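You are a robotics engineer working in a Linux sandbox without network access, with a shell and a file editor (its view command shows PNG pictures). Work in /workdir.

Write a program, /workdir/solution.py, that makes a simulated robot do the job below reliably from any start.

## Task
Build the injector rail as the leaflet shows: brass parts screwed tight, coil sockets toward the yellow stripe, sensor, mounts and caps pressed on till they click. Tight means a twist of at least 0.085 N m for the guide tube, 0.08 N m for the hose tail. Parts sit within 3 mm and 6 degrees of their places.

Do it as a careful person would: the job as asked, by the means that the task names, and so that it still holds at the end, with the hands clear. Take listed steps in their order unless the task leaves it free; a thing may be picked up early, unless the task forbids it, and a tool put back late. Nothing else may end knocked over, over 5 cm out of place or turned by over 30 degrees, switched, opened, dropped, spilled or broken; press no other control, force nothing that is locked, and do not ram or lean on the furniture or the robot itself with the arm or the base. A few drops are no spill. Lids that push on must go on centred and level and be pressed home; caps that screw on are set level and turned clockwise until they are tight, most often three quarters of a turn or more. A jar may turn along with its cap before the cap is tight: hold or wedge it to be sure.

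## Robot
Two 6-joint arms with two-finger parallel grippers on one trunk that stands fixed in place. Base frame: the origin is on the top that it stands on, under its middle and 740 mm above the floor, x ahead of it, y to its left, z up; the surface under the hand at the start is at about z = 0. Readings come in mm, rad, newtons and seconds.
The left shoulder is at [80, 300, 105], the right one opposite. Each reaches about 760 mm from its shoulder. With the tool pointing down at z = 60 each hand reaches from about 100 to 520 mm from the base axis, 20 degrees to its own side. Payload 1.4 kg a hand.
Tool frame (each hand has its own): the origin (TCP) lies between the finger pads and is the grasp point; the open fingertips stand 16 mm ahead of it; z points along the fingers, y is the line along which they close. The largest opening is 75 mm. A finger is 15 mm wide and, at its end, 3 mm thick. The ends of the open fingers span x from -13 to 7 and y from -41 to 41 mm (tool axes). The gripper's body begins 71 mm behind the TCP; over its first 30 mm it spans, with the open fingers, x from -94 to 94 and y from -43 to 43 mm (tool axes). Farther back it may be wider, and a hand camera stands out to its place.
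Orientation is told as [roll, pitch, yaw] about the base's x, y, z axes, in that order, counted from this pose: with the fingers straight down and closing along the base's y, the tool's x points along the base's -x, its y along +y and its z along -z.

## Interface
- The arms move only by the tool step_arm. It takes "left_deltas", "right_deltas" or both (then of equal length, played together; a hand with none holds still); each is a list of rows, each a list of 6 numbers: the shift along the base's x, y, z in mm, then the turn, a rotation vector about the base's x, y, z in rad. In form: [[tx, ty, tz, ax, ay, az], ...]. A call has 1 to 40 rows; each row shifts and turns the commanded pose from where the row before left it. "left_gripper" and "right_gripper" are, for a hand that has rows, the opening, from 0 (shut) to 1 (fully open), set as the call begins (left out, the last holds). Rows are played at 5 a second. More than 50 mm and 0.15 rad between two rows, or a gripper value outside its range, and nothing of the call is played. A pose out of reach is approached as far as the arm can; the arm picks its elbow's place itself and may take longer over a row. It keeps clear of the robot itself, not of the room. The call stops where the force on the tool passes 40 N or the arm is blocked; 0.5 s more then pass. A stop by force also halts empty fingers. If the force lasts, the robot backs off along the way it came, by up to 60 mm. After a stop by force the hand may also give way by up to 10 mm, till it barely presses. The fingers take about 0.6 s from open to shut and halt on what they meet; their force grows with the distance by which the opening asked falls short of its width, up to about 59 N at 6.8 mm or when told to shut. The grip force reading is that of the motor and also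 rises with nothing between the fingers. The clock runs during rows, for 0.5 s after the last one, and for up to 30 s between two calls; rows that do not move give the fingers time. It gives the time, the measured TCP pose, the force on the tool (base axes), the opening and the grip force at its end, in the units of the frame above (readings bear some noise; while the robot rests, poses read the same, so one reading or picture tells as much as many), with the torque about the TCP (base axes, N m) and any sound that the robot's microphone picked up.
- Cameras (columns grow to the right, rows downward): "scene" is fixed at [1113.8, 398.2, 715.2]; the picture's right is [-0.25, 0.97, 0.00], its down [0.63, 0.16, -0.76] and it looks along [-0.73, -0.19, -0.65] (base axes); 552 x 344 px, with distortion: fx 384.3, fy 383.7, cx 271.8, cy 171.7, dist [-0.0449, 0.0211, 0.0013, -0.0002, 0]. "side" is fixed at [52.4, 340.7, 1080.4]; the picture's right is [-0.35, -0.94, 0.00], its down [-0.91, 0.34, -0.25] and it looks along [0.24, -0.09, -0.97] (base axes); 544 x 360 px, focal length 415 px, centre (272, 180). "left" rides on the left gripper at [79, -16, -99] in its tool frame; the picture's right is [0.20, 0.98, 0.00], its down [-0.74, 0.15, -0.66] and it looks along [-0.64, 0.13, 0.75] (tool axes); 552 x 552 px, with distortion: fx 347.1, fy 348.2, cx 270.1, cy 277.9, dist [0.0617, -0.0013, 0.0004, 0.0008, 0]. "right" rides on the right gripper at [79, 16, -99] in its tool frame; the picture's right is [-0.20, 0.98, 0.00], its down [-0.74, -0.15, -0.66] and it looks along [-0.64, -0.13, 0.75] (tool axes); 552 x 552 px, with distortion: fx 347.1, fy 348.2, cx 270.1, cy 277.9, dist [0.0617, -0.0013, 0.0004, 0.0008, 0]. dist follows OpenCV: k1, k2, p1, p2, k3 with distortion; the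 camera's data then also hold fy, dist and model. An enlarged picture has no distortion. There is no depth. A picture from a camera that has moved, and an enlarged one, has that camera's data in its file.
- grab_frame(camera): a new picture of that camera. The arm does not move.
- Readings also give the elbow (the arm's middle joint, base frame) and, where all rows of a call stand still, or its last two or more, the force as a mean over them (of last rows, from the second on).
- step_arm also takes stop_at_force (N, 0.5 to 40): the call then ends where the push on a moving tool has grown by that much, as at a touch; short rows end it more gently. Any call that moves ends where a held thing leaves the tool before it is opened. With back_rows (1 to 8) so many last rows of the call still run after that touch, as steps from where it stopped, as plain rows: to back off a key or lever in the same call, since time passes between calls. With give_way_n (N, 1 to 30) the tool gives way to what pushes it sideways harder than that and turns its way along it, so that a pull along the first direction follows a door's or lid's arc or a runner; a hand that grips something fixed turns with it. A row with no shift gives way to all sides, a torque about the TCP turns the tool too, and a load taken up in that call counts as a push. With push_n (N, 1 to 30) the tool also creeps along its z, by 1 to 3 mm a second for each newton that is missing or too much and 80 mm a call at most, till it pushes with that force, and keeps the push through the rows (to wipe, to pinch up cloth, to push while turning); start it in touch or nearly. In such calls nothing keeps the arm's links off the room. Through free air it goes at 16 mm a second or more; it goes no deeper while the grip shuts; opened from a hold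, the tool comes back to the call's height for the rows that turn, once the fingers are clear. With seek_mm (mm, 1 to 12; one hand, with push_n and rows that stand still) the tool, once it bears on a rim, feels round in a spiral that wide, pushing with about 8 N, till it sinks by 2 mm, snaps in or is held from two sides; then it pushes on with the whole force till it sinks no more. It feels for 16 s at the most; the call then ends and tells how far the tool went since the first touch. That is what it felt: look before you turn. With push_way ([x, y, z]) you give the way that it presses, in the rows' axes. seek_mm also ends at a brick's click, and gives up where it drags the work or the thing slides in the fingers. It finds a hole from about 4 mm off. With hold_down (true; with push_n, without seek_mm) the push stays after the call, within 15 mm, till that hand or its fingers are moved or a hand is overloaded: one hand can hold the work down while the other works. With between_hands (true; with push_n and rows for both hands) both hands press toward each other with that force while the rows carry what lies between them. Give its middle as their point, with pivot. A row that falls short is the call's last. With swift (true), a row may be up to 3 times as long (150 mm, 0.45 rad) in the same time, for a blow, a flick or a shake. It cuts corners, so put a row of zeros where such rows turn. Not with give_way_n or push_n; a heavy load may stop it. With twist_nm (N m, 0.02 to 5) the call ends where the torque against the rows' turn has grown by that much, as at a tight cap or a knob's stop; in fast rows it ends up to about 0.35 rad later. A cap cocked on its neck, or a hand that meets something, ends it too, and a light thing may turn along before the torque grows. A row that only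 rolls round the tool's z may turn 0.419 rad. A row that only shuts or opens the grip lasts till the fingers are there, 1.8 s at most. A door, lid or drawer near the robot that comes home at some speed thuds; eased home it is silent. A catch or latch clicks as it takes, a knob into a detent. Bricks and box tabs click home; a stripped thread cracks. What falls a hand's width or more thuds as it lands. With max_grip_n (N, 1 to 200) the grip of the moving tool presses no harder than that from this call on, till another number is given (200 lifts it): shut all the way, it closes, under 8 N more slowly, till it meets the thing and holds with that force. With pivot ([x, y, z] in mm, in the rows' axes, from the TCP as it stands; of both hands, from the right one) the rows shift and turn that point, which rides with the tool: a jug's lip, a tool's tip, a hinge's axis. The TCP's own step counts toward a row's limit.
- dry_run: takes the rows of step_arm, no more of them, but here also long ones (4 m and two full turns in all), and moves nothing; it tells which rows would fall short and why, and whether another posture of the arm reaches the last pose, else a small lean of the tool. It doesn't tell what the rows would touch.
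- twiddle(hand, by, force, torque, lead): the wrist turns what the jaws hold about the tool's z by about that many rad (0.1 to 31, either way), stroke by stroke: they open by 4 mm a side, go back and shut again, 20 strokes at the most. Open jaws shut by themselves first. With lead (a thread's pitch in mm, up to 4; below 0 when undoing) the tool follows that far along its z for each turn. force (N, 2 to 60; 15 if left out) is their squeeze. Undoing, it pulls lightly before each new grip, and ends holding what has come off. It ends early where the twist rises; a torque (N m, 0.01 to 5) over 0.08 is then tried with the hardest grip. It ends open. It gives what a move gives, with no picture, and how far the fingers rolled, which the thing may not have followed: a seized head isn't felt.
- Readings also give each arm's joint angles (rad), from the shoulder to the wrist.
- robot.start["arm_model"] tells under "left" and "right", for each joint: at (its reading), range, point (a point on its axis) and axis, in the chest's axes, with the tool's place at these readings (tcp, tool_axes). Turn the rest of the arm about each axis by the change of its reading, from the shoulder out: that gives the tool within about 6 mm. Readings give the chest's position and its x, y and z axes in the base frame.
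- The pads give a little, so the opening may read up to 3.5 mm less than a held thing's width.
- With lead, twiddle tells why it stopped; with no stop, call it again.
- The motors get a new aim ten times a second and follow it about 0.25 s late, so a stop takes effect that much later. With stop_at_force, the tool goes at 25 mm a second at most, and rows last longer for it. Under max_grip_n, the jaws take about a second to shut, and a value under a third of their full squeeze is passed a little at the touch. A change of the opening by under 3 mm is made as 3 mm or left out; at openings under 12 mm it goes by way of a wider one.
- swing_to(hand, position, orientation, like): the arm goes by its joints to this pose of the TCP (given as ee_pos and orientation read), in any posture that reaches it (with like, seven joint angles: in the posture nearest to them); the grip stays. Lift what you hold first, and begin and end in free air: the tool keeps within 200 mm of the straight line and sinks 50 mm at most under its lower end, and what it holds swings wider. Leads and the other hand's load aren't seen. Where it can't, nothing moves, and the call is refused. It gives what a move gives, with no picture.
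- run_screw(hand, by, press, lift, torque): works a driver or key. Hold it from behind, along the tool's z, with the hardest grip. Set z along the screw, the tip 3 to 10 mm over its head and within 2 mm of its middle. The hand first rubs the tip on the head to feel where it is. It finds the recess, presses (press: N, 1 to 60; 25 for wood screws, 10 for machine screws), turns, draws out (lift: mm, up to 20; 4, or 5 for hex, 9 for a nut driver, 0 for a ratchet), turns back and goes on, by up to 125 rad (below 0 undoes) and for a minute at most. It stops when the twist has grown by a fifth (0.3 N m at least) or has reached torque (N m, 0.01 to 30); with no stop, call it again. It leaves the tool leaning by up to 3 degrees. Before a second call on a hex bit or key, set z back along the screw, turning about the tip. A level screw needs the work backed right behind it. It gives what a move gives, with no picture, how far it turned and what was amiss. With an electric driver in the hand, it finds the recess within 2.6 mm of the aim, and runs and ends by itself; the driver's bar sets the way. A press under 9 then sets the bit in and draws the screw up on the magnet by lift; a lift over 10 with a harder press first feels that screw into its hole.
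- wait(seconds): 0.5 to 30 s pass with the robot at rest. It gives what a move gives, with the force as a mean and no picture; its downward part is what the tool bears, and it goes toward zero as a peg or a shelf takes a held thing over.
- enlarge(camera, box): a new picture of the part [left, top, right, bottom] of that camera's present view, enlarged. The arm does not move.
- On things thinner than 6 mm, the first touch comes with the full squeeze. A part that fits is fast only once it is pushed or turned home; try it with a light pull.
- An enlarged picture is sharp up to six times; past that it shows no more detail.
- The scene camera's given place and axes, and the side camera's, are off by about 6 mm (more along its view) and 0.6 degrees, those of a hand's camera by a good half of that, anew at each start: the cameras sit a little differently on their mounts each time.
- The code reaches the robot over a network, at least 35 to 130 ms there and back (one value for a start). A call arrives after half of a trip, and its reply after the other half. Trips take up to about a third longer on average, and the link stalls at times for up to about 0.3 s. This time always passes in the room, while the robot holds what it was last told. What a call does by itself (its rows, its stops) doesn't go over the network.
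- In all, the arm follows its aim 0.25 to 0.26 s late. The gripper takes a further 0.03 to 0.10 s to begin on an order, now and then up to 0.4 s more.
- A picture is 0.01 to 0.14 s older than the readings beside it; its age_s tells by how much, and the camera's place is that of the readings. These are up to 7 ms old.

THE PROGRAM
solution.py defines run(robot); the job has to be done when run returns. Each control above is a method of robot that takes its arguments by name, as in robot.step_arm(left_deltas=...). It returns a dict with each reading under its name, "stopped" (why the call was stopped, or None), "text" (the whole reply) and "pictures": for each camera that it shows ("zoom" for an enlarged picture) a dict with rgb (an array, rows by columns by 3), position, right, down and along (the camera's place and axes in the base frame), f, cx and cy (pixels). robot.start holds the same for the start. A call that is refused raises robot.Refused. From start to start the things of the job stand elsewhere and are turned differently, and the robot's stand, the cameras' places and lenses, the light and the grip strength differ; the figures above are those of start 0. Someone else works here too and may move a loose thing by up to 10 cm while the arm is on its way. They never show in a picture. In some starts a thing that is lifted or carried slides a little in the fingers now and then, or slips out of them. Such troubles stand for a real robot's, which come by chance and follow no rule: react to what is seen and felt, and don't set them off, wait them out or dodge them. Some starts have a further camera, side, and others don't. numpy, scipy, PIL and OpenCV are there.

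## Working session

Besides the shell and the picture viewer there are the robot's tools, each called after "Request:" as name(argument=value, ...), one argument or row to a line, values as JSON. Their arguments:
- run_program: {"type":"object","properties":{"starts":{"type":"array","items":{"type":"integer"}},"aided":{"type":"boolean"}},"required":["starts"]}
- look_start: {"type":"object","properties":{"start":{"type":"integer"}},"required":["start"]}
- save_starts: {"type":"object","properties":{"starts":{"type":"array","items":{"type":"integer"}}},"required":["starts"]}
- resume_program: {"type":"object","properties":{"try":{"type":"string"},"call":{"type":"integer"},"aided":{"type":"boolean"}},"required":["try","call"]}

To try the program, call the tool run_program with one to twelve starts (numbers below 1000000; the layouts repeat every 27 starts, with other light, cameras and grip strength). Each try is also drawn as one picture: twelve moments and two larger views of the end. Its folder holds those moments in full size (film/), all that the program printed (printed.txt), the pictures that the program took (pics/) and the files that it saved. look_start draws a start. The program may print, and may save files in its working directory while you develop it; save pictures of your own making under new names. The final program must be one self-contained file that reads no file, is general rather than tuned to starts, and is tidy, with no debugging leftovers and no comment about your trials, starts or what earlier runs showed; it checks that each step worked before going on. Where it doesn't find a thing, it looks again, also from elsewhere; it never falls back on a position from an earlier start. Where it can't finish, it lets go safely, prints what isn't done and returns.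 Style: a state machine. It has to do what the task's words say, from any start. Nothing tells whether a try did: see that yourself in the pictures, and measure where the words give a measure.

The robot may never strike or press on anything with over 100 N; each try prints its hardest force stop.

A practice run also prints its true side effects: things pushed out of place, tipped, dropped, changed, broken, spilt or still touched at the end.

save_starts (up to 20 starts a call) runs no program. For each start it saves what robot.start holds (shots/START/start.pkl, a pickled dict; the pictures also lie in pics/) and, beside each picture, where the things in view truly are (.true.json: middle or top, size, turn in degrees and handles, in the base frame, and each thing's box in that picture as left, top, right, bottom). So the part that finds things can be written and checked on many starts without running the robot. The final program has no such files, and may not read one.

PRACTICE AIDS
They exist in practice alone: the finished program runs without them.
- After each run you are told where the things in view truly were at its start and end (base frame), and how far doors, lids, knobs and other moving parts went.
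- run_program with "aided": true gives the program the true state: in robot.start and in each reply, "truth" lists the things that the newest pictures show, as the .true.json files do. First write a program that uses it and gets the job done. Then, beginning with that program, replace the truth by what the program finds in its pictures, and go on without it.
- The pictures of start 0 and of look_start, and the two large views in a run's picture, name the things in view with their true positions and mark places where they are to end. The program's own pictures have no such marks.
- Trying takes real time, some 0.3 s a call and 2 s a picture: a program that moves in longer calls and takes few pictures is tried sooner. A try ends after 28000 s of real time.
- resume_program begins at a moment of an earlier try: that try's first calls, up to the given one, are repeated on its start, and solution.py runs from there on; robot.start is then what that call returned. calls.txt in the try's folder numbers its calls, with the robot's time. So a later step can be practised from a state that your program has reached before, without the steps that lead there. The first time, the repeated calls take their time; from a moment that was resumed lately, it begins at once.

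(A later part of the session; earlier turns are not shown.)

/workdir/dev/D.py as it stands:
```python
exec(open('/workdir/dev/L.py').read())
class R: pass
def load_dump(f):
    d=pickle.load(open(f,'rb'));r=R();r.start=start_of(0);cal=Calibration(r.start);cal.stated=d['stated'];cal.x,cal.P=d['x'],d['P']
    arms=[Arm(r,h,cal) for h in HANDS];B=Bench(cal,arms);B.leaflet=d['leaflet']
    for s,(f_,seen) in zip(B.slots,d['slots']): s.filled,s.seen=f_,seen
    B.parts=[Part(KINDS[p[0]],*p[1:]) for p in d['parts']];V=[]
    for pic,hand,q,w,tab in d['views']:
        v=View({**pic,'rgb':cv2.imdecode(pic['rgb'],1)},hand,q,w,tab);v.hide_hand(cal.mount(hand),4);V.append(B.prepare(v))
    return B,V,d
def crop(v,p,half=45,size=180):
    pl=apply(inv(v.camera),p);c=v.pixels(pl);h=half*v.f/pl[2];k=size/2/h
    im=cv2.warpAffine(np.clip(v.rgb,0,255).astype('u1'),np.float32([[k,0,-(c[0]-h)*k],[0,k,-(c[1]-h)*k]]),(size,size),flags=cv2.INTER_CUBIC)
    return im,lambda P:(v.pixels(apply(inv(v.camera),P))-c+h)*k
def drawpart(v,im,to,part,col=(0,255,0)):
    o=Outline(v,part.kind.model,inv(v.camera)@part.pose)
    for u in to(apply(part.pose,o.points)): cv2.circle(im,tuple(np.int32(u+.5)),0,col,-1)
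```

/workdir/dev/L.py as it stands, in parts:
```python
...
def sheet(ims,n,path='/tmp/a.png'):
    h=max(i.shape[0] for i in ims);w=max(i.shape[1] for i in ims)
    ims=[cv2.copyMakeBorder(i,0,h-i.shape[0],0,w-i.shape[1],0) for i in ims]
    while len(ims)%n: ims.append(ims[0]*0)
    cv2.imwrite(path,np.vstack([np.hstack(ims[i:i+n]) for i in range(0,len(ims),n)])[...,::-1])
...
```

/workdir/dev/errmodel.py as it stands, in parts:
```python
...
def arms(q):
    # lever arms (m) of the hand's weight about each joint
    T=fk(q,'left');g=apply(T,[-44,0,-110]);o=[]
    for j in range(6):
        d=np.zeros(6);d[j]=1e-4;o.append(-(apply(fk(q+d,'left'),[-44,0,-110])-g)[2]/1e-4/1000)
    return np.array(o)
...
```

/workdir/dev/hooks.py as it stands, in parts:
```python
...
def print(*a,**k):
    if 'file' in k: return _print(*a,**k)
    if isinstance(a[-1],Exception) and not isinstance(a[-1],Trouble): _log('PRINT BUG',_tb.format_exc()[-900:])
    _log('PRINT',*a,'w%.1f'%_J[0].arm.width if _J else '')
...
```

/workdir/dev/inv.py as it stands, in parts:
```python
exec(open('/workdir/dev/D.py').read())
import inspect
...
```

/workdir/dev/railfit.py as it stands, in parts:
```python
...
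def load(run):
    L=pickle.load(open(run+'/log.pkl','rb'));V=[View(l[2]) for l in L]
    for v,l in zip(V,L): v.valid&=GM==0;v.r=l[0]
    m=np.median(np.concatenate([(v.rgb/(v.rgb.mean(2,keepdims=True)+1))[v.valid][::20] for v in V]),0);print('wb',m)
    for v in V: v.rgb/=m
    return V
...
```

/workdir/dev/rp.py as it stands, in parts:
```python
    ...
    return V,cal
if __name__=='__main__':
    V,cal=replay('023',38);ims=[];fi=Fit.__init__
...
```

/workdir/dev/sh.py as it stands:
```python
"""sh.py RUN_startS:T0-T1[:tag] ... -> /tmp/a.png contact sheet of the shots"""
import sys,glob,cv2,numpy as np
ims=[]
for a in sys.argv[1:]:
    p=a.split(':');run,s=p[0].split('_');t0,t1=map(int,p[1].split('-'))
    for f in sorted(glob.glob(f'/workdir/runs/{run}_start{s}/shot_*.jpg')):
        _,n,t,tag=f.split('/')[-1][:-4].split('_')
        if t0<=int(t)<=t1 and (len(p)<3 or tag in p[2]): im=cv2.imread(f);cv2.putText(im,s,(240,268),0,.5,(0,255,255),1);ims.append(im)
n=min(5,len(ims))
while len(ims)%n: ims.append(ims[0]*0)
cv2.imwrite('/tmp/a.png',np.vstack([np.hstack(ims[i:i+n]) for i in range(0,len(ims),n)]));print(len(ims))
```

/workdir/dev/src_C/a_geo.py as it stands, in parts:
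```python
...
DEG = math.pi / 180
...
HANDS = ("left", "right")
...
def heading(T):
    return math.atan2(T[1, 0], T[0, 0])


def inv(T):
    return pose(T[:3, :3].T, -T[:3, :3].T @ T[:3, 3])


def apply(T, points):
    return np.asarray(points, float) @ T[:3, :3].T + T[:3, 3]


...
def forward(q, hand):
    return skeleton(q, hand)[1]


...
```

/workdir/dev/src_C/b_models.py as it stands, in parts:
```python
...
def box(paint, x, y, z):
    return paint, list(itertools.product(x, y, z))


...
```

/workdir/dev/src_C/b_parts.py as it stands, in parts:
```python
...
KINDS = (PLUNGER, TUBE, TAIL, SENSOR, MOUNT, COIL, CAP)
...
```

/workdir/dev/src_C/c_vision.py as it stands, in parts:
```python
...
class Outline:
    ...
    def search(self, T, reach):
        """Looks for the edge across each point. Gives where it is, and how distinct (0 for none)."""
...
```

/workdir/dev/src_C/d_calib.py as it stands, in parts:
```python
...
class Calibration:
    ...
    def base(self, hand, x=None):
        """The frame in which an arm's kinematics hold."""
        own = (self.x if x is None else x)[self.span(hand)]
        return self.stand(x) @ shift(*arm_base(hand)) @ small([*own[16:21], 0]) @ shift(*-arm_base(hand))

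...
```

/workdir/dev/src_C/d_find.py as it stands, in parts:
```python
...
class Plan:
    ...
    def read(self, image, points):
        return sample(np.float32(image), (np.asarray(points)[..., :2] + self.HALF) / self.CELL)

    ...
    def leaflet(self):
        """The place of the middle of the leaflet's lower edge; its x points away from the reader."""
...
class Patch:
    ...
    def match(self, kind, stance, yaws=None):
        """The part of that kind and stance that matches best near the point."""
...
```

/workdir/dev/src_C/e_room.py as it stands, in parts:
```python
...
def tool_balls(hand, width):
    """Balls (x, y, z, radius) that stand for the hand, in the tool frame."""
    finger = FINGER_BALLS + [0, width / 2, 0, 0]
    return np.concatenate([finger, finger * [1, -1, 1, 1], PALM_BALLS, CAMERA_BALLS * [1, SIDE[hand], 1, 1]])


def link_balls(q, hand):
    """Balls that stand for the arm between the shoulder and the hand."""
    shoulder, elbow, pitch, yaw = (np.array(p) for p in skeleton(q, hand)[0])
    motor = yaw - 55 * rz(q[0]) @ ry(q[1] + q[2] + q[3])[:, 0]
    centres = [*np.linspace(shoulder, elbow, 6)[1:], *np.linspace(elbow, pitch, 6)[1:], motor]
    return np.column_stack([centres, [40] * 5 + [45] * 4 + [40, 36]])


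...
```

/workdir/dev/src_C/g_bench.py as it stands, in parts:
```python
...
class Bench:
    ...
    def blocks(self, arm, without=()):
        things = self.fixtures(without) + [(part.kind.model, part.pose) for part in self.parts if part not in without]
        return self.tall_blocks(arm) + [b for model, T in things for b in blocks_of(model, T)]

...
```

View /tmp/a.png

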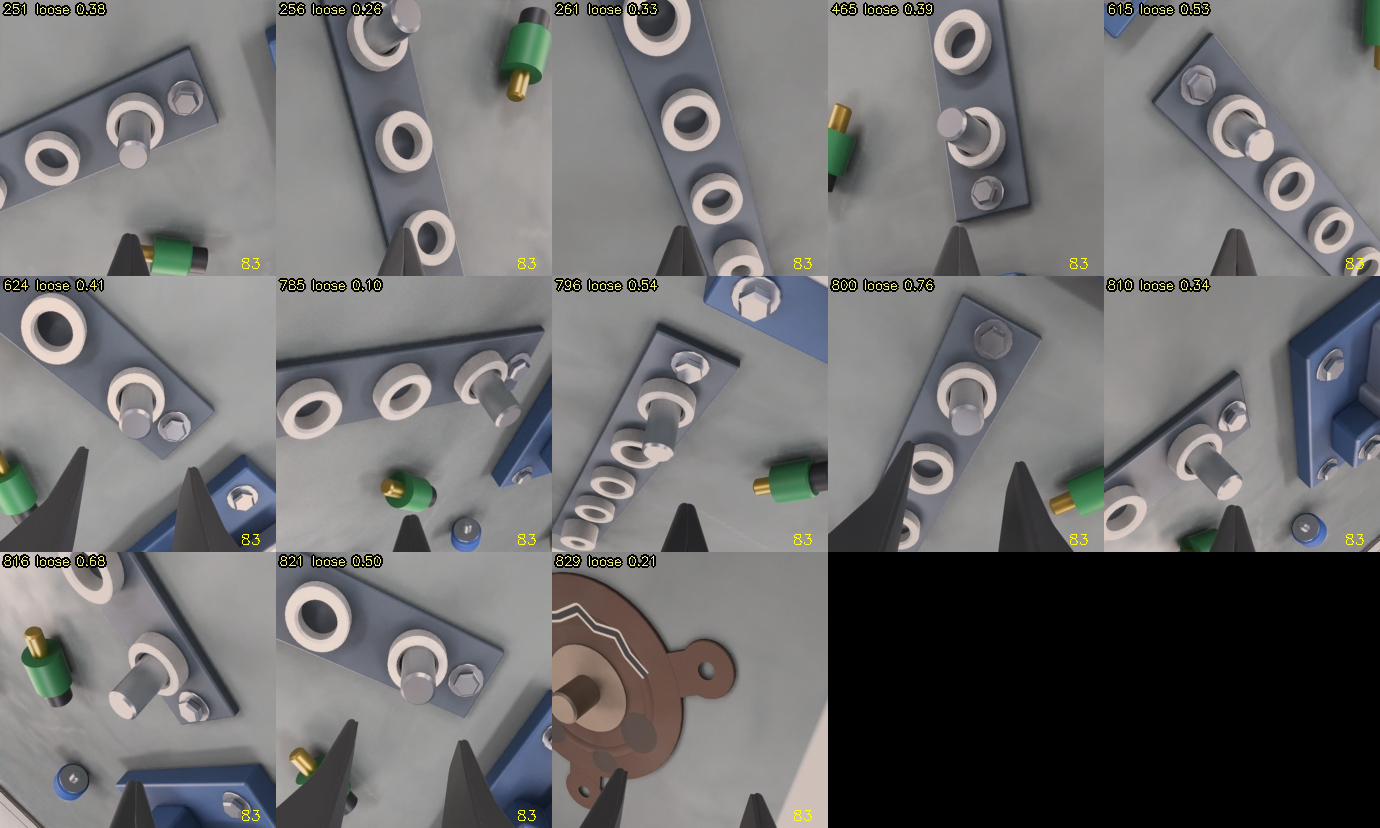

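```bash
cd /workdir; cat > dev/st3.py <<'E'
import sys;sys.argv=sys.argv[:1]
exec(open('/workdir/dev/plan1.py').read().split("if __name__")[0])
LY=pickle.load(open('dev/layouts.pkl','rb'))
print(LY[3][0]);print(set(t['name'] for s in range(27) for t in LY[s]))
for s in range(27):
    L=[t for t in LY[s] if any(k.name.split()[-1]==t['name'].split()[-1] for k in KINDS)]
    d=sorted([(min(math.hypot(t['centre'][0]-60,t['centre'][1]-y) for y in(300,-300))-20,t['name'].split()[-1]) for t in L])
    z={'plunger':13,'coil':14,'tube':10,'cap':8,'tail':10,'sensor':9,'mount':10}
    odd=['%s z%.0f'%(t['name'],t['centre'][2]) for t in L if abs(t['centre'][2]-z[t['name'].split()[-1]])>1.2 and not(t['name'].endswith('mount') and abs(t['centre'][2]-12.5)<1)]
    print(s,len(L),'far',['%s %d'%(n,r) for r,n in d[-3:] if r>560],'near',['%s %d'%(n,r) for r,n in d[:2] if r<150],odd)
E
python dev/st3.py
```

```text
{'name': 'plunger', 'centre': [557.0, -221.0, 13.0], 'size': [12.0, 12.0, 26.0], 'yaw': -95.0, 'tilt': 0, 'foot_top_z': [0.0, 26.0]}
{'plunger', 'hose tail', 'guide tube', 'coil cap', 'injector coil'}
0 16 far ['tube 593'] near ['tube 144'] []
1 16 far ['cap 579'] near ['plunger 117'] []
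2 16 far ['coil 572', 'coil 615'] near ['cap 114', 'tube 140'] ['plunger z17']
3 16 far ['cap 625', 'cap 682', 'plunger 735'] near ['coil 114'] []
4 16 far ['coil 681'] near [] []
5 16 far ['tube 594', 'coil 643'] near ['cap 144'] []
6 16 far ['tube 618'] near [] []
7 16 far [] near ['tube 118', 'plunger 127'] []
8 16 far [] near ['tube 120'] []
9 16 far ['coil 617'] near ['plunger 149'] []
10 16 far ['coil 565'] near ['tube 132', 'plunger 138'] []
11 16 far ['tube 632'] near ['cap 108', 'tube 114'] []
12 16 far ['tube 590'] near ['cap 141', 'tube 145'] []
13 16 far ['tube 694'] near [] []
14 16 far [] near ['coil 101', 'tube 138'] []
15 16 far [] near [] []
16 16 far ['tube 608'] near ['tube 104', 'coil 147'] []
17 16 far [] near ['coil 100', 'cap 100'] []
18 16 far [] near ['cap 127', 'plunger 129'] []
19 16 far ['cap 588', 'tube 619'] near ['cap 142'] []
20 16 far [] near ['plunger 128', 'cap 141'] []
21 16 far [] near ['coil 71', 'tube 133'] []
22 16 far [] near [] ['plunger z6']
23 16 far ['plunger 569', 'coil 583', 'tube 658'] near [] []
24 16 far ['coil 647'] near [] []
25 16 far ['tube 599'] near [] []
26 16 far [] near [] []
```

```bash
cd /workdir; python -c "import matplotlib; print(matplotlib.__version__)"; python -c "import mujoco" 2>&1 | tail -1; ls runs/029_start85/d_16* runs/029_start85/d_17* | head -30; python dev/sh.py 029_85:1655-1770:loose,inspect
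```

```text
runs/029_start85/d_1603_seated.pkl
runs/029_start85/d_1615_seated.pkl
runs/029_start85/d_1623_seated.pkl
runs/029_start85/d_1627_loose.pkl
runs/029_start85/d_1627_update1.pkl
runs/029_start85/d_1633_loose.pkl
runs/029_start85/d_1657_seated.pkl
runs/029_start85/d_1663_loose.pkl
runs/029_start85/d_1663_update1.pkl
runs/029_start85/d_1679_loose.pkl
runs/029_start85/d_1679_update1.pkl
runs/029_start85/d_1712_update8.pkl
runs/029_start85/d_1720_loose.pkl
runs/029_start85/d_1720_update1.pkl
runs/029_start85/d_1737_loose.pkl
runs/029_start85/d_1737_update1.pkl
runs/029_start85/d_1748_update1.pkl
runs/029_start85/d_1756_loose.pkl
runs/029_start85/d_1756_update1.pkl
runs/029_start85/d_1767_loose.pkl
runs/029_start85/d_1767_update1.pkl
runs/029_start85/d_1798_update8.pkl
15Traceback (most recent call last):
  File "<string>", line 1, in <module>
    import matplotlib; print(matplotlib.__version__)
    ^^^^^^^^^^^^^^^^^
ModuleNotFoundError: No module named 'matplotlib'
```

View /tmp/a.png

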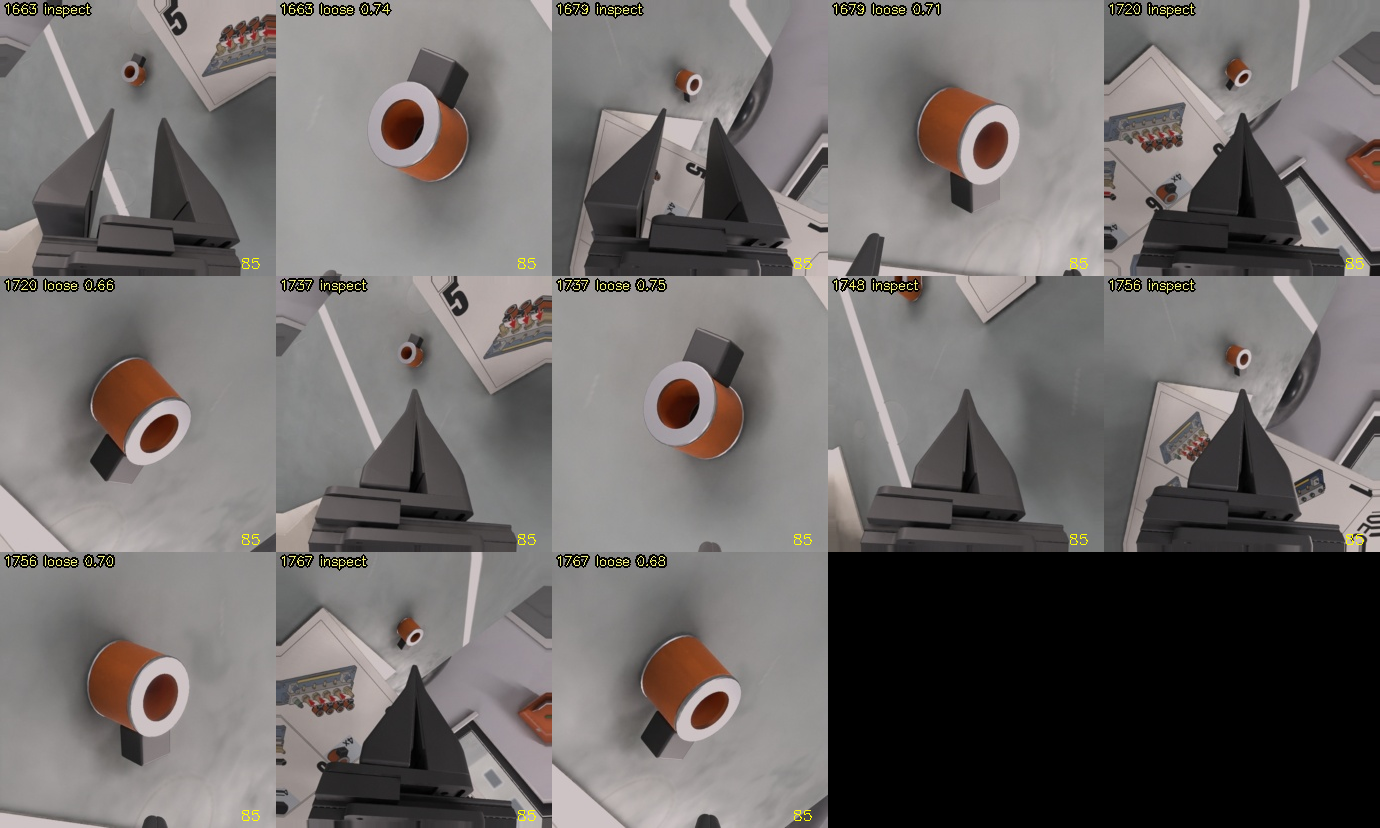

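```bash
cd /workdir; cat > dev/top.py <<'E'
exec(open('/workdir/dev/D.py').read())
def top(B,poses=(),box=(-350,550,-550,550),k=.8,side=None):
    W,H=int((box[3]-box[2])*k),int((box[1]-box[0])*k);im=np.full((H,W,3),245,'u1')
    px=lambda p:np.int32(np.stack([(box[3]-np.asarray(p)[...,1])*k,(box[1]-np.asarray(p)[...,0])*k],-1))
    for T,half,r in B.blocks(poses[0][0] if poses else B.arms[0]):
        c=apply(inv(T),list(itertools.product(*[(-h,h) for h in half])));P=cv2.convexHull(px(c))
        if r: cv2.circle(im,tuple(px(c.mean(0))),int(r*k),(120,120,120),1)
        cv2.polylines(im,[P],True,(90,90,90),1)
    for a in B.arms: cv2.circle(im,tuple(px(a.shoulder)),4,(255,0,0),-1)
    for arm,q,w in poses:
        L=link_balls(q,arm.hand);L[:,:3]=apply(arm.base,L[:,:3]);t=tool_balls(arm.hand,w).copy();t[:,:3]=apply(arm.base@forward(q,arm.hand),t[:,:3])
        for b in [*L,*t]: cv2.circle(im,tuple(px(b)),max(1,int(b[3]*k)),(0,0,255),1)
    return im
if __name__=='__main__':
    ims=[]
    for f in sys.argv[1:]:
        B,V,d=load_dump(f);v=V[0];arm=B.arms[HANDS.index(v.hand)]
        print(B.leaflet[:3,3],heading(B.leaflet)/DEG,[a.shoulder for a in B.arms]);ims.append(top(B,[(arm,v.q,v.width)]))
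    sheet(ims,2)
E
grep -E "plan plunger|loose plunger|plan sensor|plan cap" runs/029_start84/log.txt | tr -s ' ' | awk '!s[$1$2$NF]++' | cut -c1-170 | sed -n 10,48p; python dev/top.py runs/029_start85/d_1663_update1.pkl $(ls runs/029_start84/d_02*update1.pkl | tail -1)
```

```text
 223.8 plan plunger upright [-126. 107.8 12.2] score 0.78 right cost 7.0 tilt 20 open 30 -> slot
 230.4 loose plunger upright [-126. 107.8 12.2] sup 0.88 upright d[ 1.8 -1.2 -1. ] z-1.7 dyaw 17
 255.6 loose plunger upright [-176.3 -155.1 12.9] sup 0.82 upright d[ 0.2 -2. -0.7] z-0.7 dyaw 1
 255.6 plan plunger upright [-176.1 -157. 12.2] score 0.82 right cost 7.0 tilt 20 open 30 -> slot
 260.8 loose plunger upright [-176.1 -157. 12.2] sup 0.83 upright d[2.1 4.6 1.4] z0.7 dyaw -1
 287.6 loose plunger upright [ 28.4 -341.4 12.9] sup 0.79 upright d[12.4 6.8 1.4] z1.4 dyaw -1
 287.6 plan plunger upright [ 40.8 -334.6 14.3] score 0.79 None
 308.4 loose plunger lying [474.9 -25.5 6. ] sup 0.07 None
 320.1 loose plunger lying [-401.6 -437.1 6. ] sup 0.18 None
 326.5 loose plunger lying [-256.8 -432.8 6. ] sup 0.15 None
 339.0 loose plunger upright [-217.4 316. 12.9] sup 0.19 None
 353.6 loose plunger lying [543.3 123.6 6. ] sup 0.24 None
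 360.9 loose plunger upright [544.7 164.7 12.9] sup 0.24 None
 365.4 loose plunger upright [537.1 -23.4 12.9] sup 0.19 None
 370.3 loose plunger upright [537.4 185.9 12.9] sup 0.36 None
 377.2 loose plunger lying [403.1 408.9 6. ] sup 0.08 None
 382.8 loose plunger upright [389.5 422.9 12.9] sup 0.10 None
 390.5 loose plunger upright [ 537.1 -229.8 12.9] sup 0.14 None
 396.6 loose plunger lying [546.2 50.8 6. ] sup 0.25 None
 401.9 loose plunger upright [548. 96.4 12.9] sup 0.17 None
 406.8 loose plunger upright [537.1 60.5 12.9] sup 0.33 None
 413.7 loose plunger lying [ 535.9 -191. 6. ] sup 0.30 None
 426.1 loose plunger lying [-300.8 -435.6 6. ] sup 0.16 None
 433.1 loose plunger upright [ 25.7 -339.6 12.9] sup 0.75 upright d[16.6 2.4 0.3] z0.3 dyaw 1
 433.1 plan plunger upright [ 42.2 -337.2 13.2] score 0.75 None
 444.5 loose plunger lying [ -42.6 -173.8 6. ] sup 0.48 None
 454.1 loose plunger upright [ 32.4 -340.7 12.9] sup 0.76 upright d[8.3 4.3 0.2] z0.2 dyaw 4
 454.1 plan plunger upright [ 40.7 -336.4 13.2] score 0.76 None
 467.9 loose plunger lying [-372.2 -430.5 6. ] sup 0.16 None
 474.6 loose plunger upright [-403.3 288.9 12.9] sup 0.15 None
 481.7 loose plunger lying [-422.6 250.5 6. ] sup 0.34 None
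 490.2 loose plunger upright [-450. 256.1 12.9] sup 0.13 None
 495.5 loose plunger upright [-461. 231.1 12.9] sup 0.21 None
 502.4 loose plunger upright [-462.6 200. 12.9] sup 0.19 None
 507.4 loose plunger upright [-460.7 393.5 12.9] sup 0.18 None
 512.9 loose plunger lying [-436.1 323.7 6. ] sup 0.07 None
 519.4 loose plunger lying [-547. 310.3 6. ] sup 0.29 None
 530.8 loose plunger lying [534.5 92.3 6. ] sup 0.17 None
 543.2 loose plunger upright [-501.4 173.8 12.9] sup 0.15 None
[224.22   9.79   0.  ] 5.0 [array([-263.77, -119.58,  105.65]), array([-258.14, -718.88,  105.  ])]
[241.17  -3.66   0.  ] -2.500000000000001 [array([283.25, 399.49, 103.21]), array([-312.62,  346.88,  106.9 ])]
```

View /tmp/a.png

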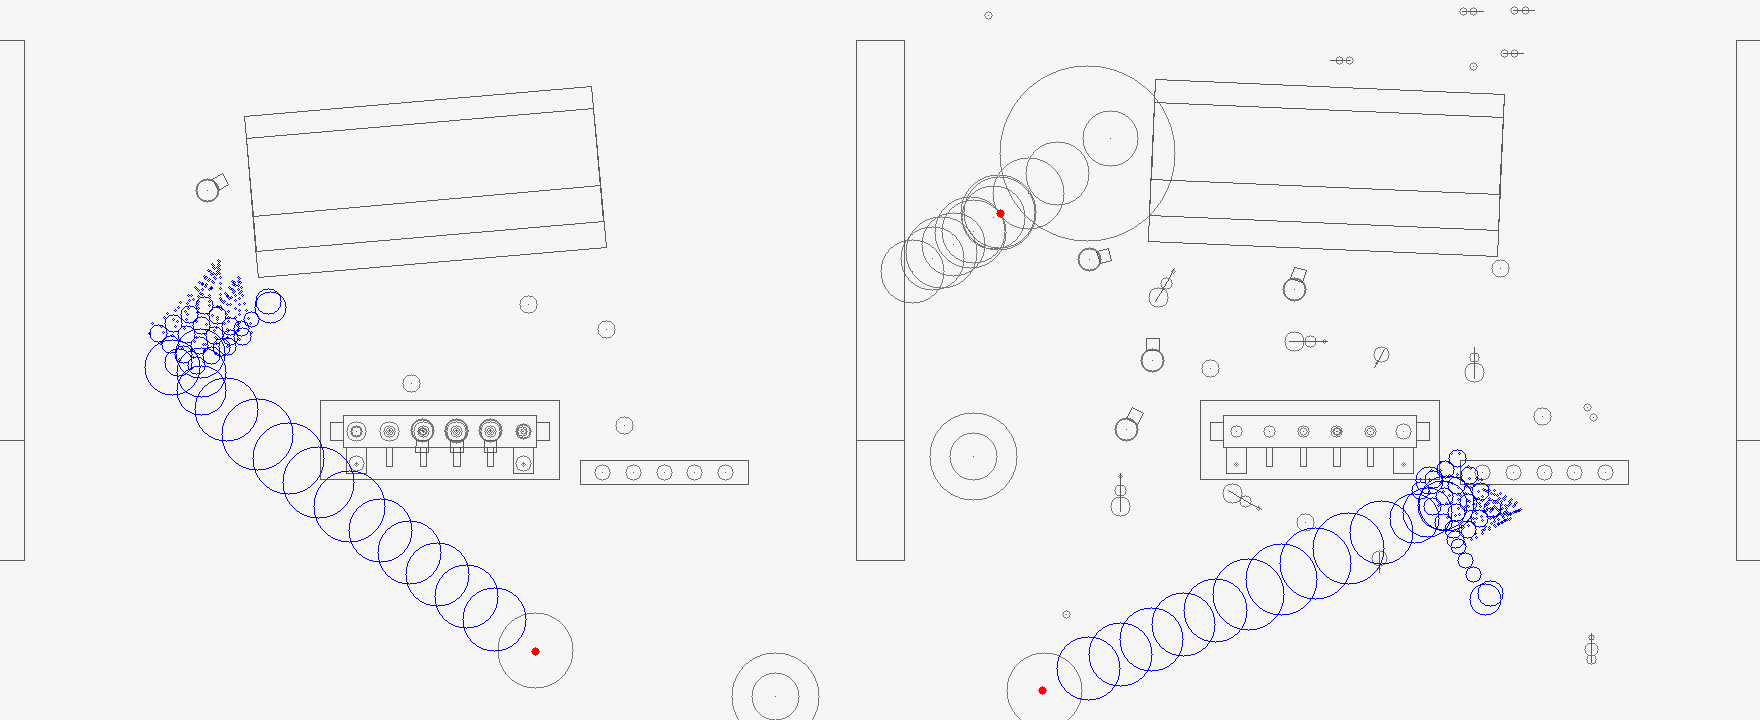

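```bash
cd /workdir; for s in 91; do grep -n -B5 "PRINT" runs/029_start$s/log.txt | grep -v "look ok" | tr -s ' ' | cut -d' ' -f2- | cut -c1-150; done | head -60
```

```text
settle 0.4
slide off [ -0.1 1. -37.4]
held ['0.20', '0.23'] w21.8 was p[ 1.2 0. 23.5] ax[ -3.8 -0. -57.2] now None
amend cost 0.6 tilt 4 -> slot
ALIGN #930 
PRINT Trouble: no clear way for the arm w21.8
PUT_BACK #930 
BACK_OFF #931 
PRINT Trouble: something is in the way under the hand w33.7
--
settle 1.3
slide off [ -0.3 0.5 -36.3]
held ['0.03', '0.11'] w21.4 was p[ 0.9 -0. 10. ] ax[ 0.1 -0. 57.3] now None
amend cost 0.0 tilt -180 -> ('inverted', array([ 60. , -240. , 7.5]))
SET_DOWN #945 
PRINT Trouble: no clear way for the arm w21.4
PUT_BACK #945 
BACK_OFF #946 
PRINT Trouble: something is in the way under the hand w33.3
--
APPROACH #982 
loose cap inverted [ -43.3 -278.1 7. ] sup 0.60 inverted d[ 4.4 -0.3 0.3] z-0.2 dyaw -5
PICK #984 
settle 1.0
settle 0.5
PRINT Trouble: the cap is not held as it should be w31.7
--
settle 1.3
slide off [ 0.3 1.9 -35.5]
held ['0.17', '0.20'] w21.4 was p[0.6 0. 9.8] ax[ 0.2 0. 57.3] now None
amend cost 0.0 tilt -180 -> ('inverted', array([ 60. , -240. , 7.5]))
SET_DOWN #1001 
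PRINT Trouble: no clear way for the arm w21.4
PUT_BACK #1001 
BACK_OFF #1002 
PRINT Trouble: something is in the way under the hand w33.7
```

```bash
cd /workdir; grep -l "312" runs/025_*/log.txt; grep -h -B9 -A3 -E "force (of |was )?3[01][0-9]|31[12](\.[0-9])? N" runs/025_*/log.txt | tr -s ' ' | cut -c1-330 | head -30
```

```text
runs/025_start30/log.txt
runs/025_start38/log.txt
runs/025_start40/log.txt
runs/025_start41/log.txt
runs/025_start42/log.txt
runs/025_start43/log.txt
runs/025_start44/log.txt
runs/025_start45/log.txt
runs/025_start49/log.txt
runs/025_start65/log.txt
 386.8 settle 0.9
 389.2 slide off [ 0.3 1.1 -6.2]
 389.2 held ['0.77', '0.76'] w18.9 was p[-7. 0. 11.3] ax[ 56.3 -0. -10.4] now p[-7.9 0.6 11.1] ax[ 56.2 -0.2 -11.2]
 389.2 amend cost 0.0 tilt -79 -> ('lying', array([-140., -180., 10.]))
 389.2 SET_DOWN #218 
 392.7 held ['0.79', '0.79'] w18.9 was p[-7.9 0.6 11.1] ax[ 56.2 -0.2 -11.2] now p[-7.9 0.7 11.1] ax[ 56.2 -0.7 -11.2]
 394.2 slide off [ 3.9 -7.5 14.1]
 396.0 slide off [ 4.2 -7.8 18.8]
 397.1 slide off [ 2.2 -6.2 13.7]
 398.3 #224 step_arm {} F [0.4 0.4 2.2] M [-9. 2. 3.] w 19.1 tcp [206.8 92.5 18.2] | stops so far: 1, the hardest at 312 N stopped in row 3 (left hand): the force on the tool passed its limit at 312 N (the readings are from after the stop); the commanded pose is now the measured one
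 398.3 PRINT Trouble: the arm was stopped: stopped in row 3 (left hand): the force on the tool passed its limit at 312 N (the readings are from after the stop); the commanded pose is now the measured one w19.1
 398.3 PUT_BACK #224 
 399.3 slide off [-2.6 6.8 -6.1]
 400.2 settle 2.7
--
 448.8 slide off [-1. -0.2 -5.4]
 448.8 held ['0.73', '0.76'] w18.8 was p[-0.1 -0. 23.5] ax[ 0.1 0. -57.3] now p[-1.3 0.7 23.8] ax[ 0.8 -0.4 -57.3]
 448.8 amend cost 0.6 tilt -1 -> slot
 448.8 ALIGN #263 
 453.8 look ok sup 0.87 len 217 sur 1.0
 453.8 held ['0.72', '0.74'] w18.8 was p[-1.3 0.7 23.8] ax[ 0.8 -0.4 -57.3] now p[-1.4 0.6 23.9] ax[ 0.3 -0.3 -57.3]
 454.8 settle 0.5
 454.8 foot [-0.4 -0.2 10.8] ax [ 0.2 -0.1]
 454.8 INSERT #267 
 456.8 #268 step_arm {'push_n': 3} F [ 2.2 -0.2 2.6] M [ 0. 13. 4.] w 18.8 tcp [303.7 199.6 55.9] | stops so far: 1, the hardest at 312 N
 458.7 #269 step_arm {'push_n': 3} F [ 1.2 -0.5 6.6] M [ -5. -16. -1.] w 18.8 tcp [303.6 199.4 50.3] | stops so far: 1, the hardest at 312 N
 458.7 foot [ 1. -0.4 -1.1] ax [-0.4 -0. ]
 458.7 LET_GO #269 
 462.2 settle 2.5
 462.2 CHECK #272 mount -104
```

```bash
cd /workdir; grep -E "loose cap" runs/029_start91/log.txt | tr -s ' ' | cut -c1-130; python dev/sh.py 029_91:1560-1720:loose; python - <<'E'
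import glob,re,collections
for f in sorted(glob.glob('runs/029_*/log.txt')):
    L=open(f).read().split('\n');out=[];st=None
    for i,l in enumerate(L):
        m=re.match(r'\s*[\d.]+ ([A-Z_]+) #',l)
        if m:
            if st=='PRESS': out.append(last)
            st=m[1];last='-'
        if 'push_n' in l and st in('PRESS','INSERT'):
            n=re.search(r"push_n': (\d+)",l)[1];h=('snap' in l or 'click' in l)
            if st=='PRESS': last=n+('' if h else '!')
            elif h: out.append('ins'+n)
    print(f[9:16],*out)
E
awk '/SCREW/{n++} n==1' runs/029_start86/log.txt | grep -vE "settle|look ok" | head -24 | tr -s ' ' | cut -c1-230
```

```text
1525.8 loose cap upright [121.8 60.6 7.5] sup 0.98 upright d[ 2.8 0.3 -2.1] z-2.1 dyaw -3
1531.3 loose cap upright [124.6 60.9 5.4] sup 0.83 upright d[-1.6 3.2 -0.7] z-2.7 dyaw 1
1562.0 loose cap upright [ -45.3 -203. 7.5] sup 0.56 upright d[ 0.6 0.6 -0.3] z-0.3 dyaw 0
1576.7 loose cap upright [ -44.7 -202.4 7.2] sup 0.68 upright d[ 2. -4.4 -0.8] z-1.1 dyaw -0
1600.8 loose cap upright [ -45.3 -240.9 7.5] sup 0.61 inverted d[ 1. -1. -0.7] z-0.7 dyaw 0
1621.1 loose cap inverted [ -44.3 -241.8 6.8] sup 0.67 inverted d[ 5.6 2.1 -0.4] z-1.1 dyaw 0
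1644.6 loose cap upright [ 197.3 -170.6 7.5] sup 0.98 upright d[ 1. -1.2 -0.7] z-0.7 dyaw -4
1647.8 loose cap upright [ 198.2 -171.8 6.8] sup 0.95 upright d[ 1.6 -2. -1.4] z-2.1 dyaw 8
1682.7 loose cap upright [ -46.4 -277.9 7.5] sup 0.67 inverted d[ 3.1 -0.2 -0.5] z-0.5 dyaw 0
1700.8 loose cap inverted [ -43.3 -278.1 7. ] sup 0.60 inverted d[ 4.4 -0.3 0.3] z-0.2 dyaw -5
1711.2 loose cap upright [ -45.6 -314.3 7.5] sup 0.60 inverted d[ 0.7 -2.5 -0.6] z-0.6 dyaw -0
1727.5 loose cap inverted [ -44.9 -316.8 6.9] sup 0.73 inverted d[ 2.5 -1.6 -0.5] z-1.0 dyaw 0
1750.6 loose cap upright [ 162.9 -386.7 7.5] sup 0.93 upright d[ 1.1 -0.7 -1.5] z-1.5 dyaw -0
1753.9 loose cap upright [ 164. -387.4 6. ] sup 0.90 upright d[-0.8 -1. 2.1] z0.5 dyaw -6
1791.5 loose cap upright [ 148.5 -304.8 7.5] sup 0.98 upright d[ 2.1 -0.3 -1.1] z-1.1 dyaw -4
1797.2 loose cap upright [ 150.6 -305. 6.4] sup 0.94 upright d[ 0.3 3.4 -0.7] z-1.8 dyaw 2
10
start81 17 ins6 17 17 17 23 23
start82 17 23 17 23 17 17 17
start83 17 17 17 23 23 17
start84 ins6 23 ins6 23 17
start85 17 17 23 17 11 23
start86 23 17 17 17 23 17 17
start87 23 23 23 23 23 17 17
start88 23 17 29! 29 23 17 17
start89 17 17 23 23 17 29 17
start90 17 23 17 17 17 17 23
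start91 17 ins3 17 23 17 23 17
start92 23 11 23 23 17 17 17
 314.0 SCREW #224 
 333.1 #229 step_arm {'push_n': 2, 'twist_nm': 0.1} F [-2.7 -0.9 1.7] M [-16. -4. 6.] w 15.8 tcp [328.9 371.2 83.9] | 
 341.1 stroke 4.18 of 4.19 None [ 0.4 1.1 -2.7]
 354.6 #236 step_arm {'twist_nm': 0.1} F [4.3 0.3 0.1] M [ -8. -12. 9.] w 15.8 tcp [328.8 369.7 82.7] | 
 362.8 stroke 4.18 of 4.19 None [ 0.3 -0.5 0.9]
 373.3 #240 step_arm {'twist_nm': 0.1} F [1. 0.2 1.9] M [-5. -4. 6.] w 15.8 tcp [328.9 371.5 84.1] | 
 381.2 stroke 4.18 of 4.19 None [ 0.7 0.9 -0. ]
 392.7 #245 step_arm {'twist_nm': 0.1} F [0.9 0.4 0.4] M [-11. -24. 7.] w 15.8 tcp [328.8 370.2 82.6] | 
 400.7 stroke 4.18 of 4.19 None [ 1.1 -0. -0.2]
 414.6 #251 step_arm {'twist_nm': 0.1} F [6.2 0.2 2.5] M [-1. 25. 7.] w 15.8 tcp [328.9 371.5 83.4] | 
 423.3 stroke 4.18 of 4.19 None [-0.4 -0.3 0.3]
 435.6 #255 step_arm {'twist_nm': 0.1} F [-0.8 -0.4 0.5] M [ -4. -10. -3.] w 15.8 tcp [328.9 370.6 82.7] | stopped in row 33 (left hand): the torque grew by the amount asked; the commanded pose is now the measured one
 443.6 stroke 4.17 of 4.19 stopped in row 33 (left hand): the torque grew by the amount asked; the commanded pose is now the measured one [-0.3 0.3 0.3]
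 443.6 seated guide tube p[ 0.4 -0. -0.6] ax[-0. -0.1 57.3] yaw 28.4 sup 0.66 len 59
 449.0 stroke 0.49 of 0.52 None [0.5 0.5 0. ]
 449.0 seated guide tube p[ 0.4 -0.2 -0.9] ax[ 0.4 -0.2 57.3] yaw 20.1 sup 0.65 len 55
 450.8 CHECK #264 guide tube -63
 450.8 seated guide tube p[ 0.2 -0.3 -0.2] ax[-0.1 0.1 57.3] yaw 20.3 sup 0.82 len 64
 450.8 FIND #265 guide tube -21
 453.9 look no rail
 453.9 loose guide tube lying [-170.6 160.6 10.3] sup 0.83 lying d[-0.3 1.7 -1.6] z-1.6 dyaw -6
 453.9 PLAN #268 
 453.9 plan guide tube lying [-170.9 162.3 8.7] score 0.83 left cost 17.9 tilt -59 open 35 -> ('upright', array([-220., 120., 24.]))
 453.9 APPROACH #268 
```

View /tmp/a.png

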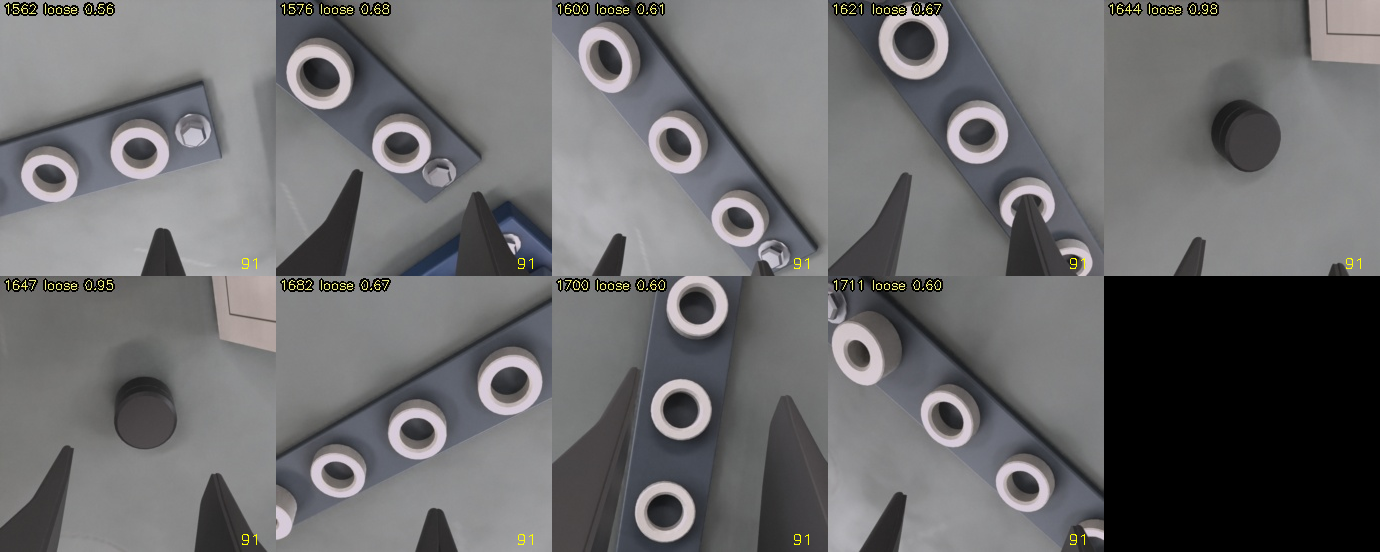

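```bash
cd /workdir; grep -nE "FIND.*sensor|FIND.*hose" runs/029_start88/log.txt | head -12 | tr -s ' ' | tr '\n' ';'; echo; awk '/FIND.*sensor/{p=1} /FIND.*hose/{p=0} p' runs/029_start88/log.txt | grep -vE "settle|look ok|look no|parts |slide off|FIND|PLAN |APPROACH|BACK" | tr -s ' ' | cut -c1-200 | tail -62
```

```text
609:1185.2 FIND #655 sensor -104;625:1214.5 FIND #667 sensor -104;628:1217.2 FIND #670 sensor -104;641:1292.4 FIND #717 sensor -104;657:1330.0 FIND #737 sensor -104;666:1363.2 FIND #747 sensor -104;736:1475.2 FIND #813 hose tail 104;751:1492.7 FIND #827 hose tail 104;
1189.4 loose sensor lying [-248. -170. 9.] sup 0.83 lying d[-0.9 -0.5 -0.3] z-0.3 dyaw -3
1189.4 plan sensor lying [-248.9 -170.5 8.7] score 0.83 None
1189.4 plan sensor lying [-248.9 -170.5 8.7] score 0.83 None
1189.4 plan sensor lying [-248.9 -170.5 8.7] score 0.83 left daring cost 95.3 tilt 93 ODD open 47 -> ('lying', array([-80., 260., 9.]))
1209.3 loose sensor lying [-248.9 -170.5 8.7] sup 0.80 lying d[ 0.9 3.7 -1.1] z-1.4 dyaw 0
1209.3 PICK #663 
1213.1 PRINT Trouble: the sensor is not held as it should be w0.0
1217.2 loose sensor lying [-248. -166.8 7.6] sup 0.31 None
1217.2 SEARCH #670 
1298.4 loose sensor lying [-269.6 -173.2 9. ] sup 0.62 lying d[-1.8 2. -2.7] z-2.7 dyaw -1
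1298.4 plan sensor lying [-271.5 -171.2 6.3] score 0.62 None
1298.4 plan sensor lying [-271.5 -171.2 6.3] score 0.62 right daring cost 39.1 tilt 72 ODD open 31 -> ('lying', array([-120., -220., 9.]))
1318.3 loose sensor lying [-271.5 -171.2 6.3] sup 0.64 lying d[ 0.6 -2.5 -0.2] z-2.9 dyaw -1
1318.3 PICK #725 
1326.9 PRINT Trouble: the sensor is not held as it should be w11.7
1332.9 loose sensor lying [-268.5 -174.8 9. ] sup 0.79 lying d[-0.7 0.3 -0.8] z-0.8 dyaw 1
1332.9 plan sensor lying [-269.2 -174.5 8.2] score 0.79 None
1332.9 plan sensor lying [-269.2 -174.5 8.2] score 0.79 right daring cost 40.1 tilt 106 ODD open 30 -> ('lying', array([-180., -80., 9.]))
1354.0 loose sensor lying [-269.2 -174.5 8.2] sup 0.23 None
1368.5 loose sensor lying [-265.2 -176.5 9. ] sup 0.83 lying d[-2.9 3.6 -1.9] z-1.9 dyaw 1
1368.5 plan sensor lying [-268.1 -172.9 7.1] score 0.83 None
1368.5 plan sensor lying [-268.1 -172.9 7.1] score 0.83 right daring cost 42.6 tilt 75 open 44 -> ('lying', array([-120., -220., 9.]))
1392.3 loose sensor lying [-268.1 -172.9 7.1] sup 0.58 lying d[ 1.7 -2.1 -1.8] z-3.7 dyaw 1
1392.3 PICK #754 
1403.0 held ['0.44', '0.48'] w16.5 was p[17.4 -0. 26.3] ax[-55.2 0. -15.4] now p[19.2 -1.1 26. ] ax[-56.2 0.2 -11.2]
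1403.0 amend cost 1.3 tilt 79 -> ('lying', array([-120., -220., 9.]))
1403.0 SET_DOWN #766 
1406.0 held ['0.40', '0.92'] w16.5 was p[19.2 -1.1 26. ] ax[-56.2 0.2 -11.2] now p[19.8 -0.1 29.8] ax[-48.4 -0.6 -30.7]
1406.0 plan sensor lying [-268.1 -172.9 7.1] score 0.83 right daring cost 12.8 tilt 58 open 44 -> ('lying', array([-120., -220., 9.]))
1406.0 amend cost 12.8 tilt 58 -> ('lying', array([-120., -220., 9.]))
1406.0 SET_DOWN #768 
1412.4 held ['0.90', '0.91'] w16.5 was p[19.8 -0.1 29.8] ax[-48.4 -0.6 -30.7] now p[19.8 -0.1 29.9] ax[-48.2 -0.6 -31. ]
1418.3 plan sensor lying [-120. -220. 9.] score 1.00 right cost 4.9 tilt -60 open 36 -> slot
1425.2 loose sensor lying [-120. -220. 9.] sup 0.88 lying d[-4.8 -1.7 -2.2] z-2.2 dyaw 0
1425.2 PICK #777 
1432.0 held ['0.78', '0.78'] w16.5 was p[-18.8 -0. 22.2] ax[ 49.8 0. -28.4] now p[-19.2 -0.3 22. ] ax[ 49.8 -0.1 -28.4]
1432.0 amend cost 3.0 tilt -60 -> slot
1432.0 ALIGN #784 
1440.0 held ['0.60', '0.49'] w16.5 was p[-19.2 -0.3 22. ] ax[ 49.8 -0.1 -28.4] now p[-19. -0.1 22. ] ax[ 49.6 -0.5 -28.7]
1444.9 foot [-0.7 -0.4 11.8] ax [0.2 0.1]
1444.9 INSERT #793 
1446.9 #794 step_arm {'push_n': 3} F [7.5 1.5 0.9] M [-7. 3. 1.] w 16.5 tcp [362.3 38.9 76. ] | 
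1448.8 #795 step_arm {'push_n': 3} F [-0.6 -0.2 3.4] M [-8. 2. 1.] w 16.5 tcp [362.3 39.7 67.3] | 
1448.8 foot [-0.3 2.1 -2.2] ax [-0. -1.6]
1448.8 LET_GO #795 
1453.5 CHECK #799 sensor -104
1453.5 seated sensor p[-0.2 -0.7 0.9] ax[-0.2 -0. 57.3] yaw 6.4 sup 0.85 len 42
1453.5 PRESS #800 
1467.1 #806 step_arm {'push_n': 5} F [-0.6 1.8 -1.5] M [-2. 2. 4.] w 0.0 tcp [340.2 42.6 100.8] | 
1468.5 #807 step_arm {'push_n': 11} F [-1. 1.5 -0.7] M [0. 1. 3.] w 0.0 tcp [340.2 42.6 100.8] | 
1469.9 #808 step_arm {'push_n': 17} F [-1.4 1.8 -0.9] M [-1. 1. 5.] w 0.0 tcp [340.2 42.6 100.8] | 
1471.3 #809 step_arm {'push_n': 23} F [-0.4 1.7 -0.3] M [-6. 2. 3.] w 0.0 tcp [340.2 42.5 100.8] | 
1472.7 #810 step_arm {'push_n': 29} F [-1.7 1.7 -1.7] M [-2. 0. -3.] w 0.0 tcp [340.2 42.5 100.8] | right hand out of reach, approached as far as the arm can: row 4 (row 4: the arm would meet the robo
1475.2 CHECK #812 sensor -104
1475.2 seated sensor p[ 0. 0.2 -0.5] ax[-1.2 0.5 57.3] yaw 2.2 sup 0.87 len 53
```

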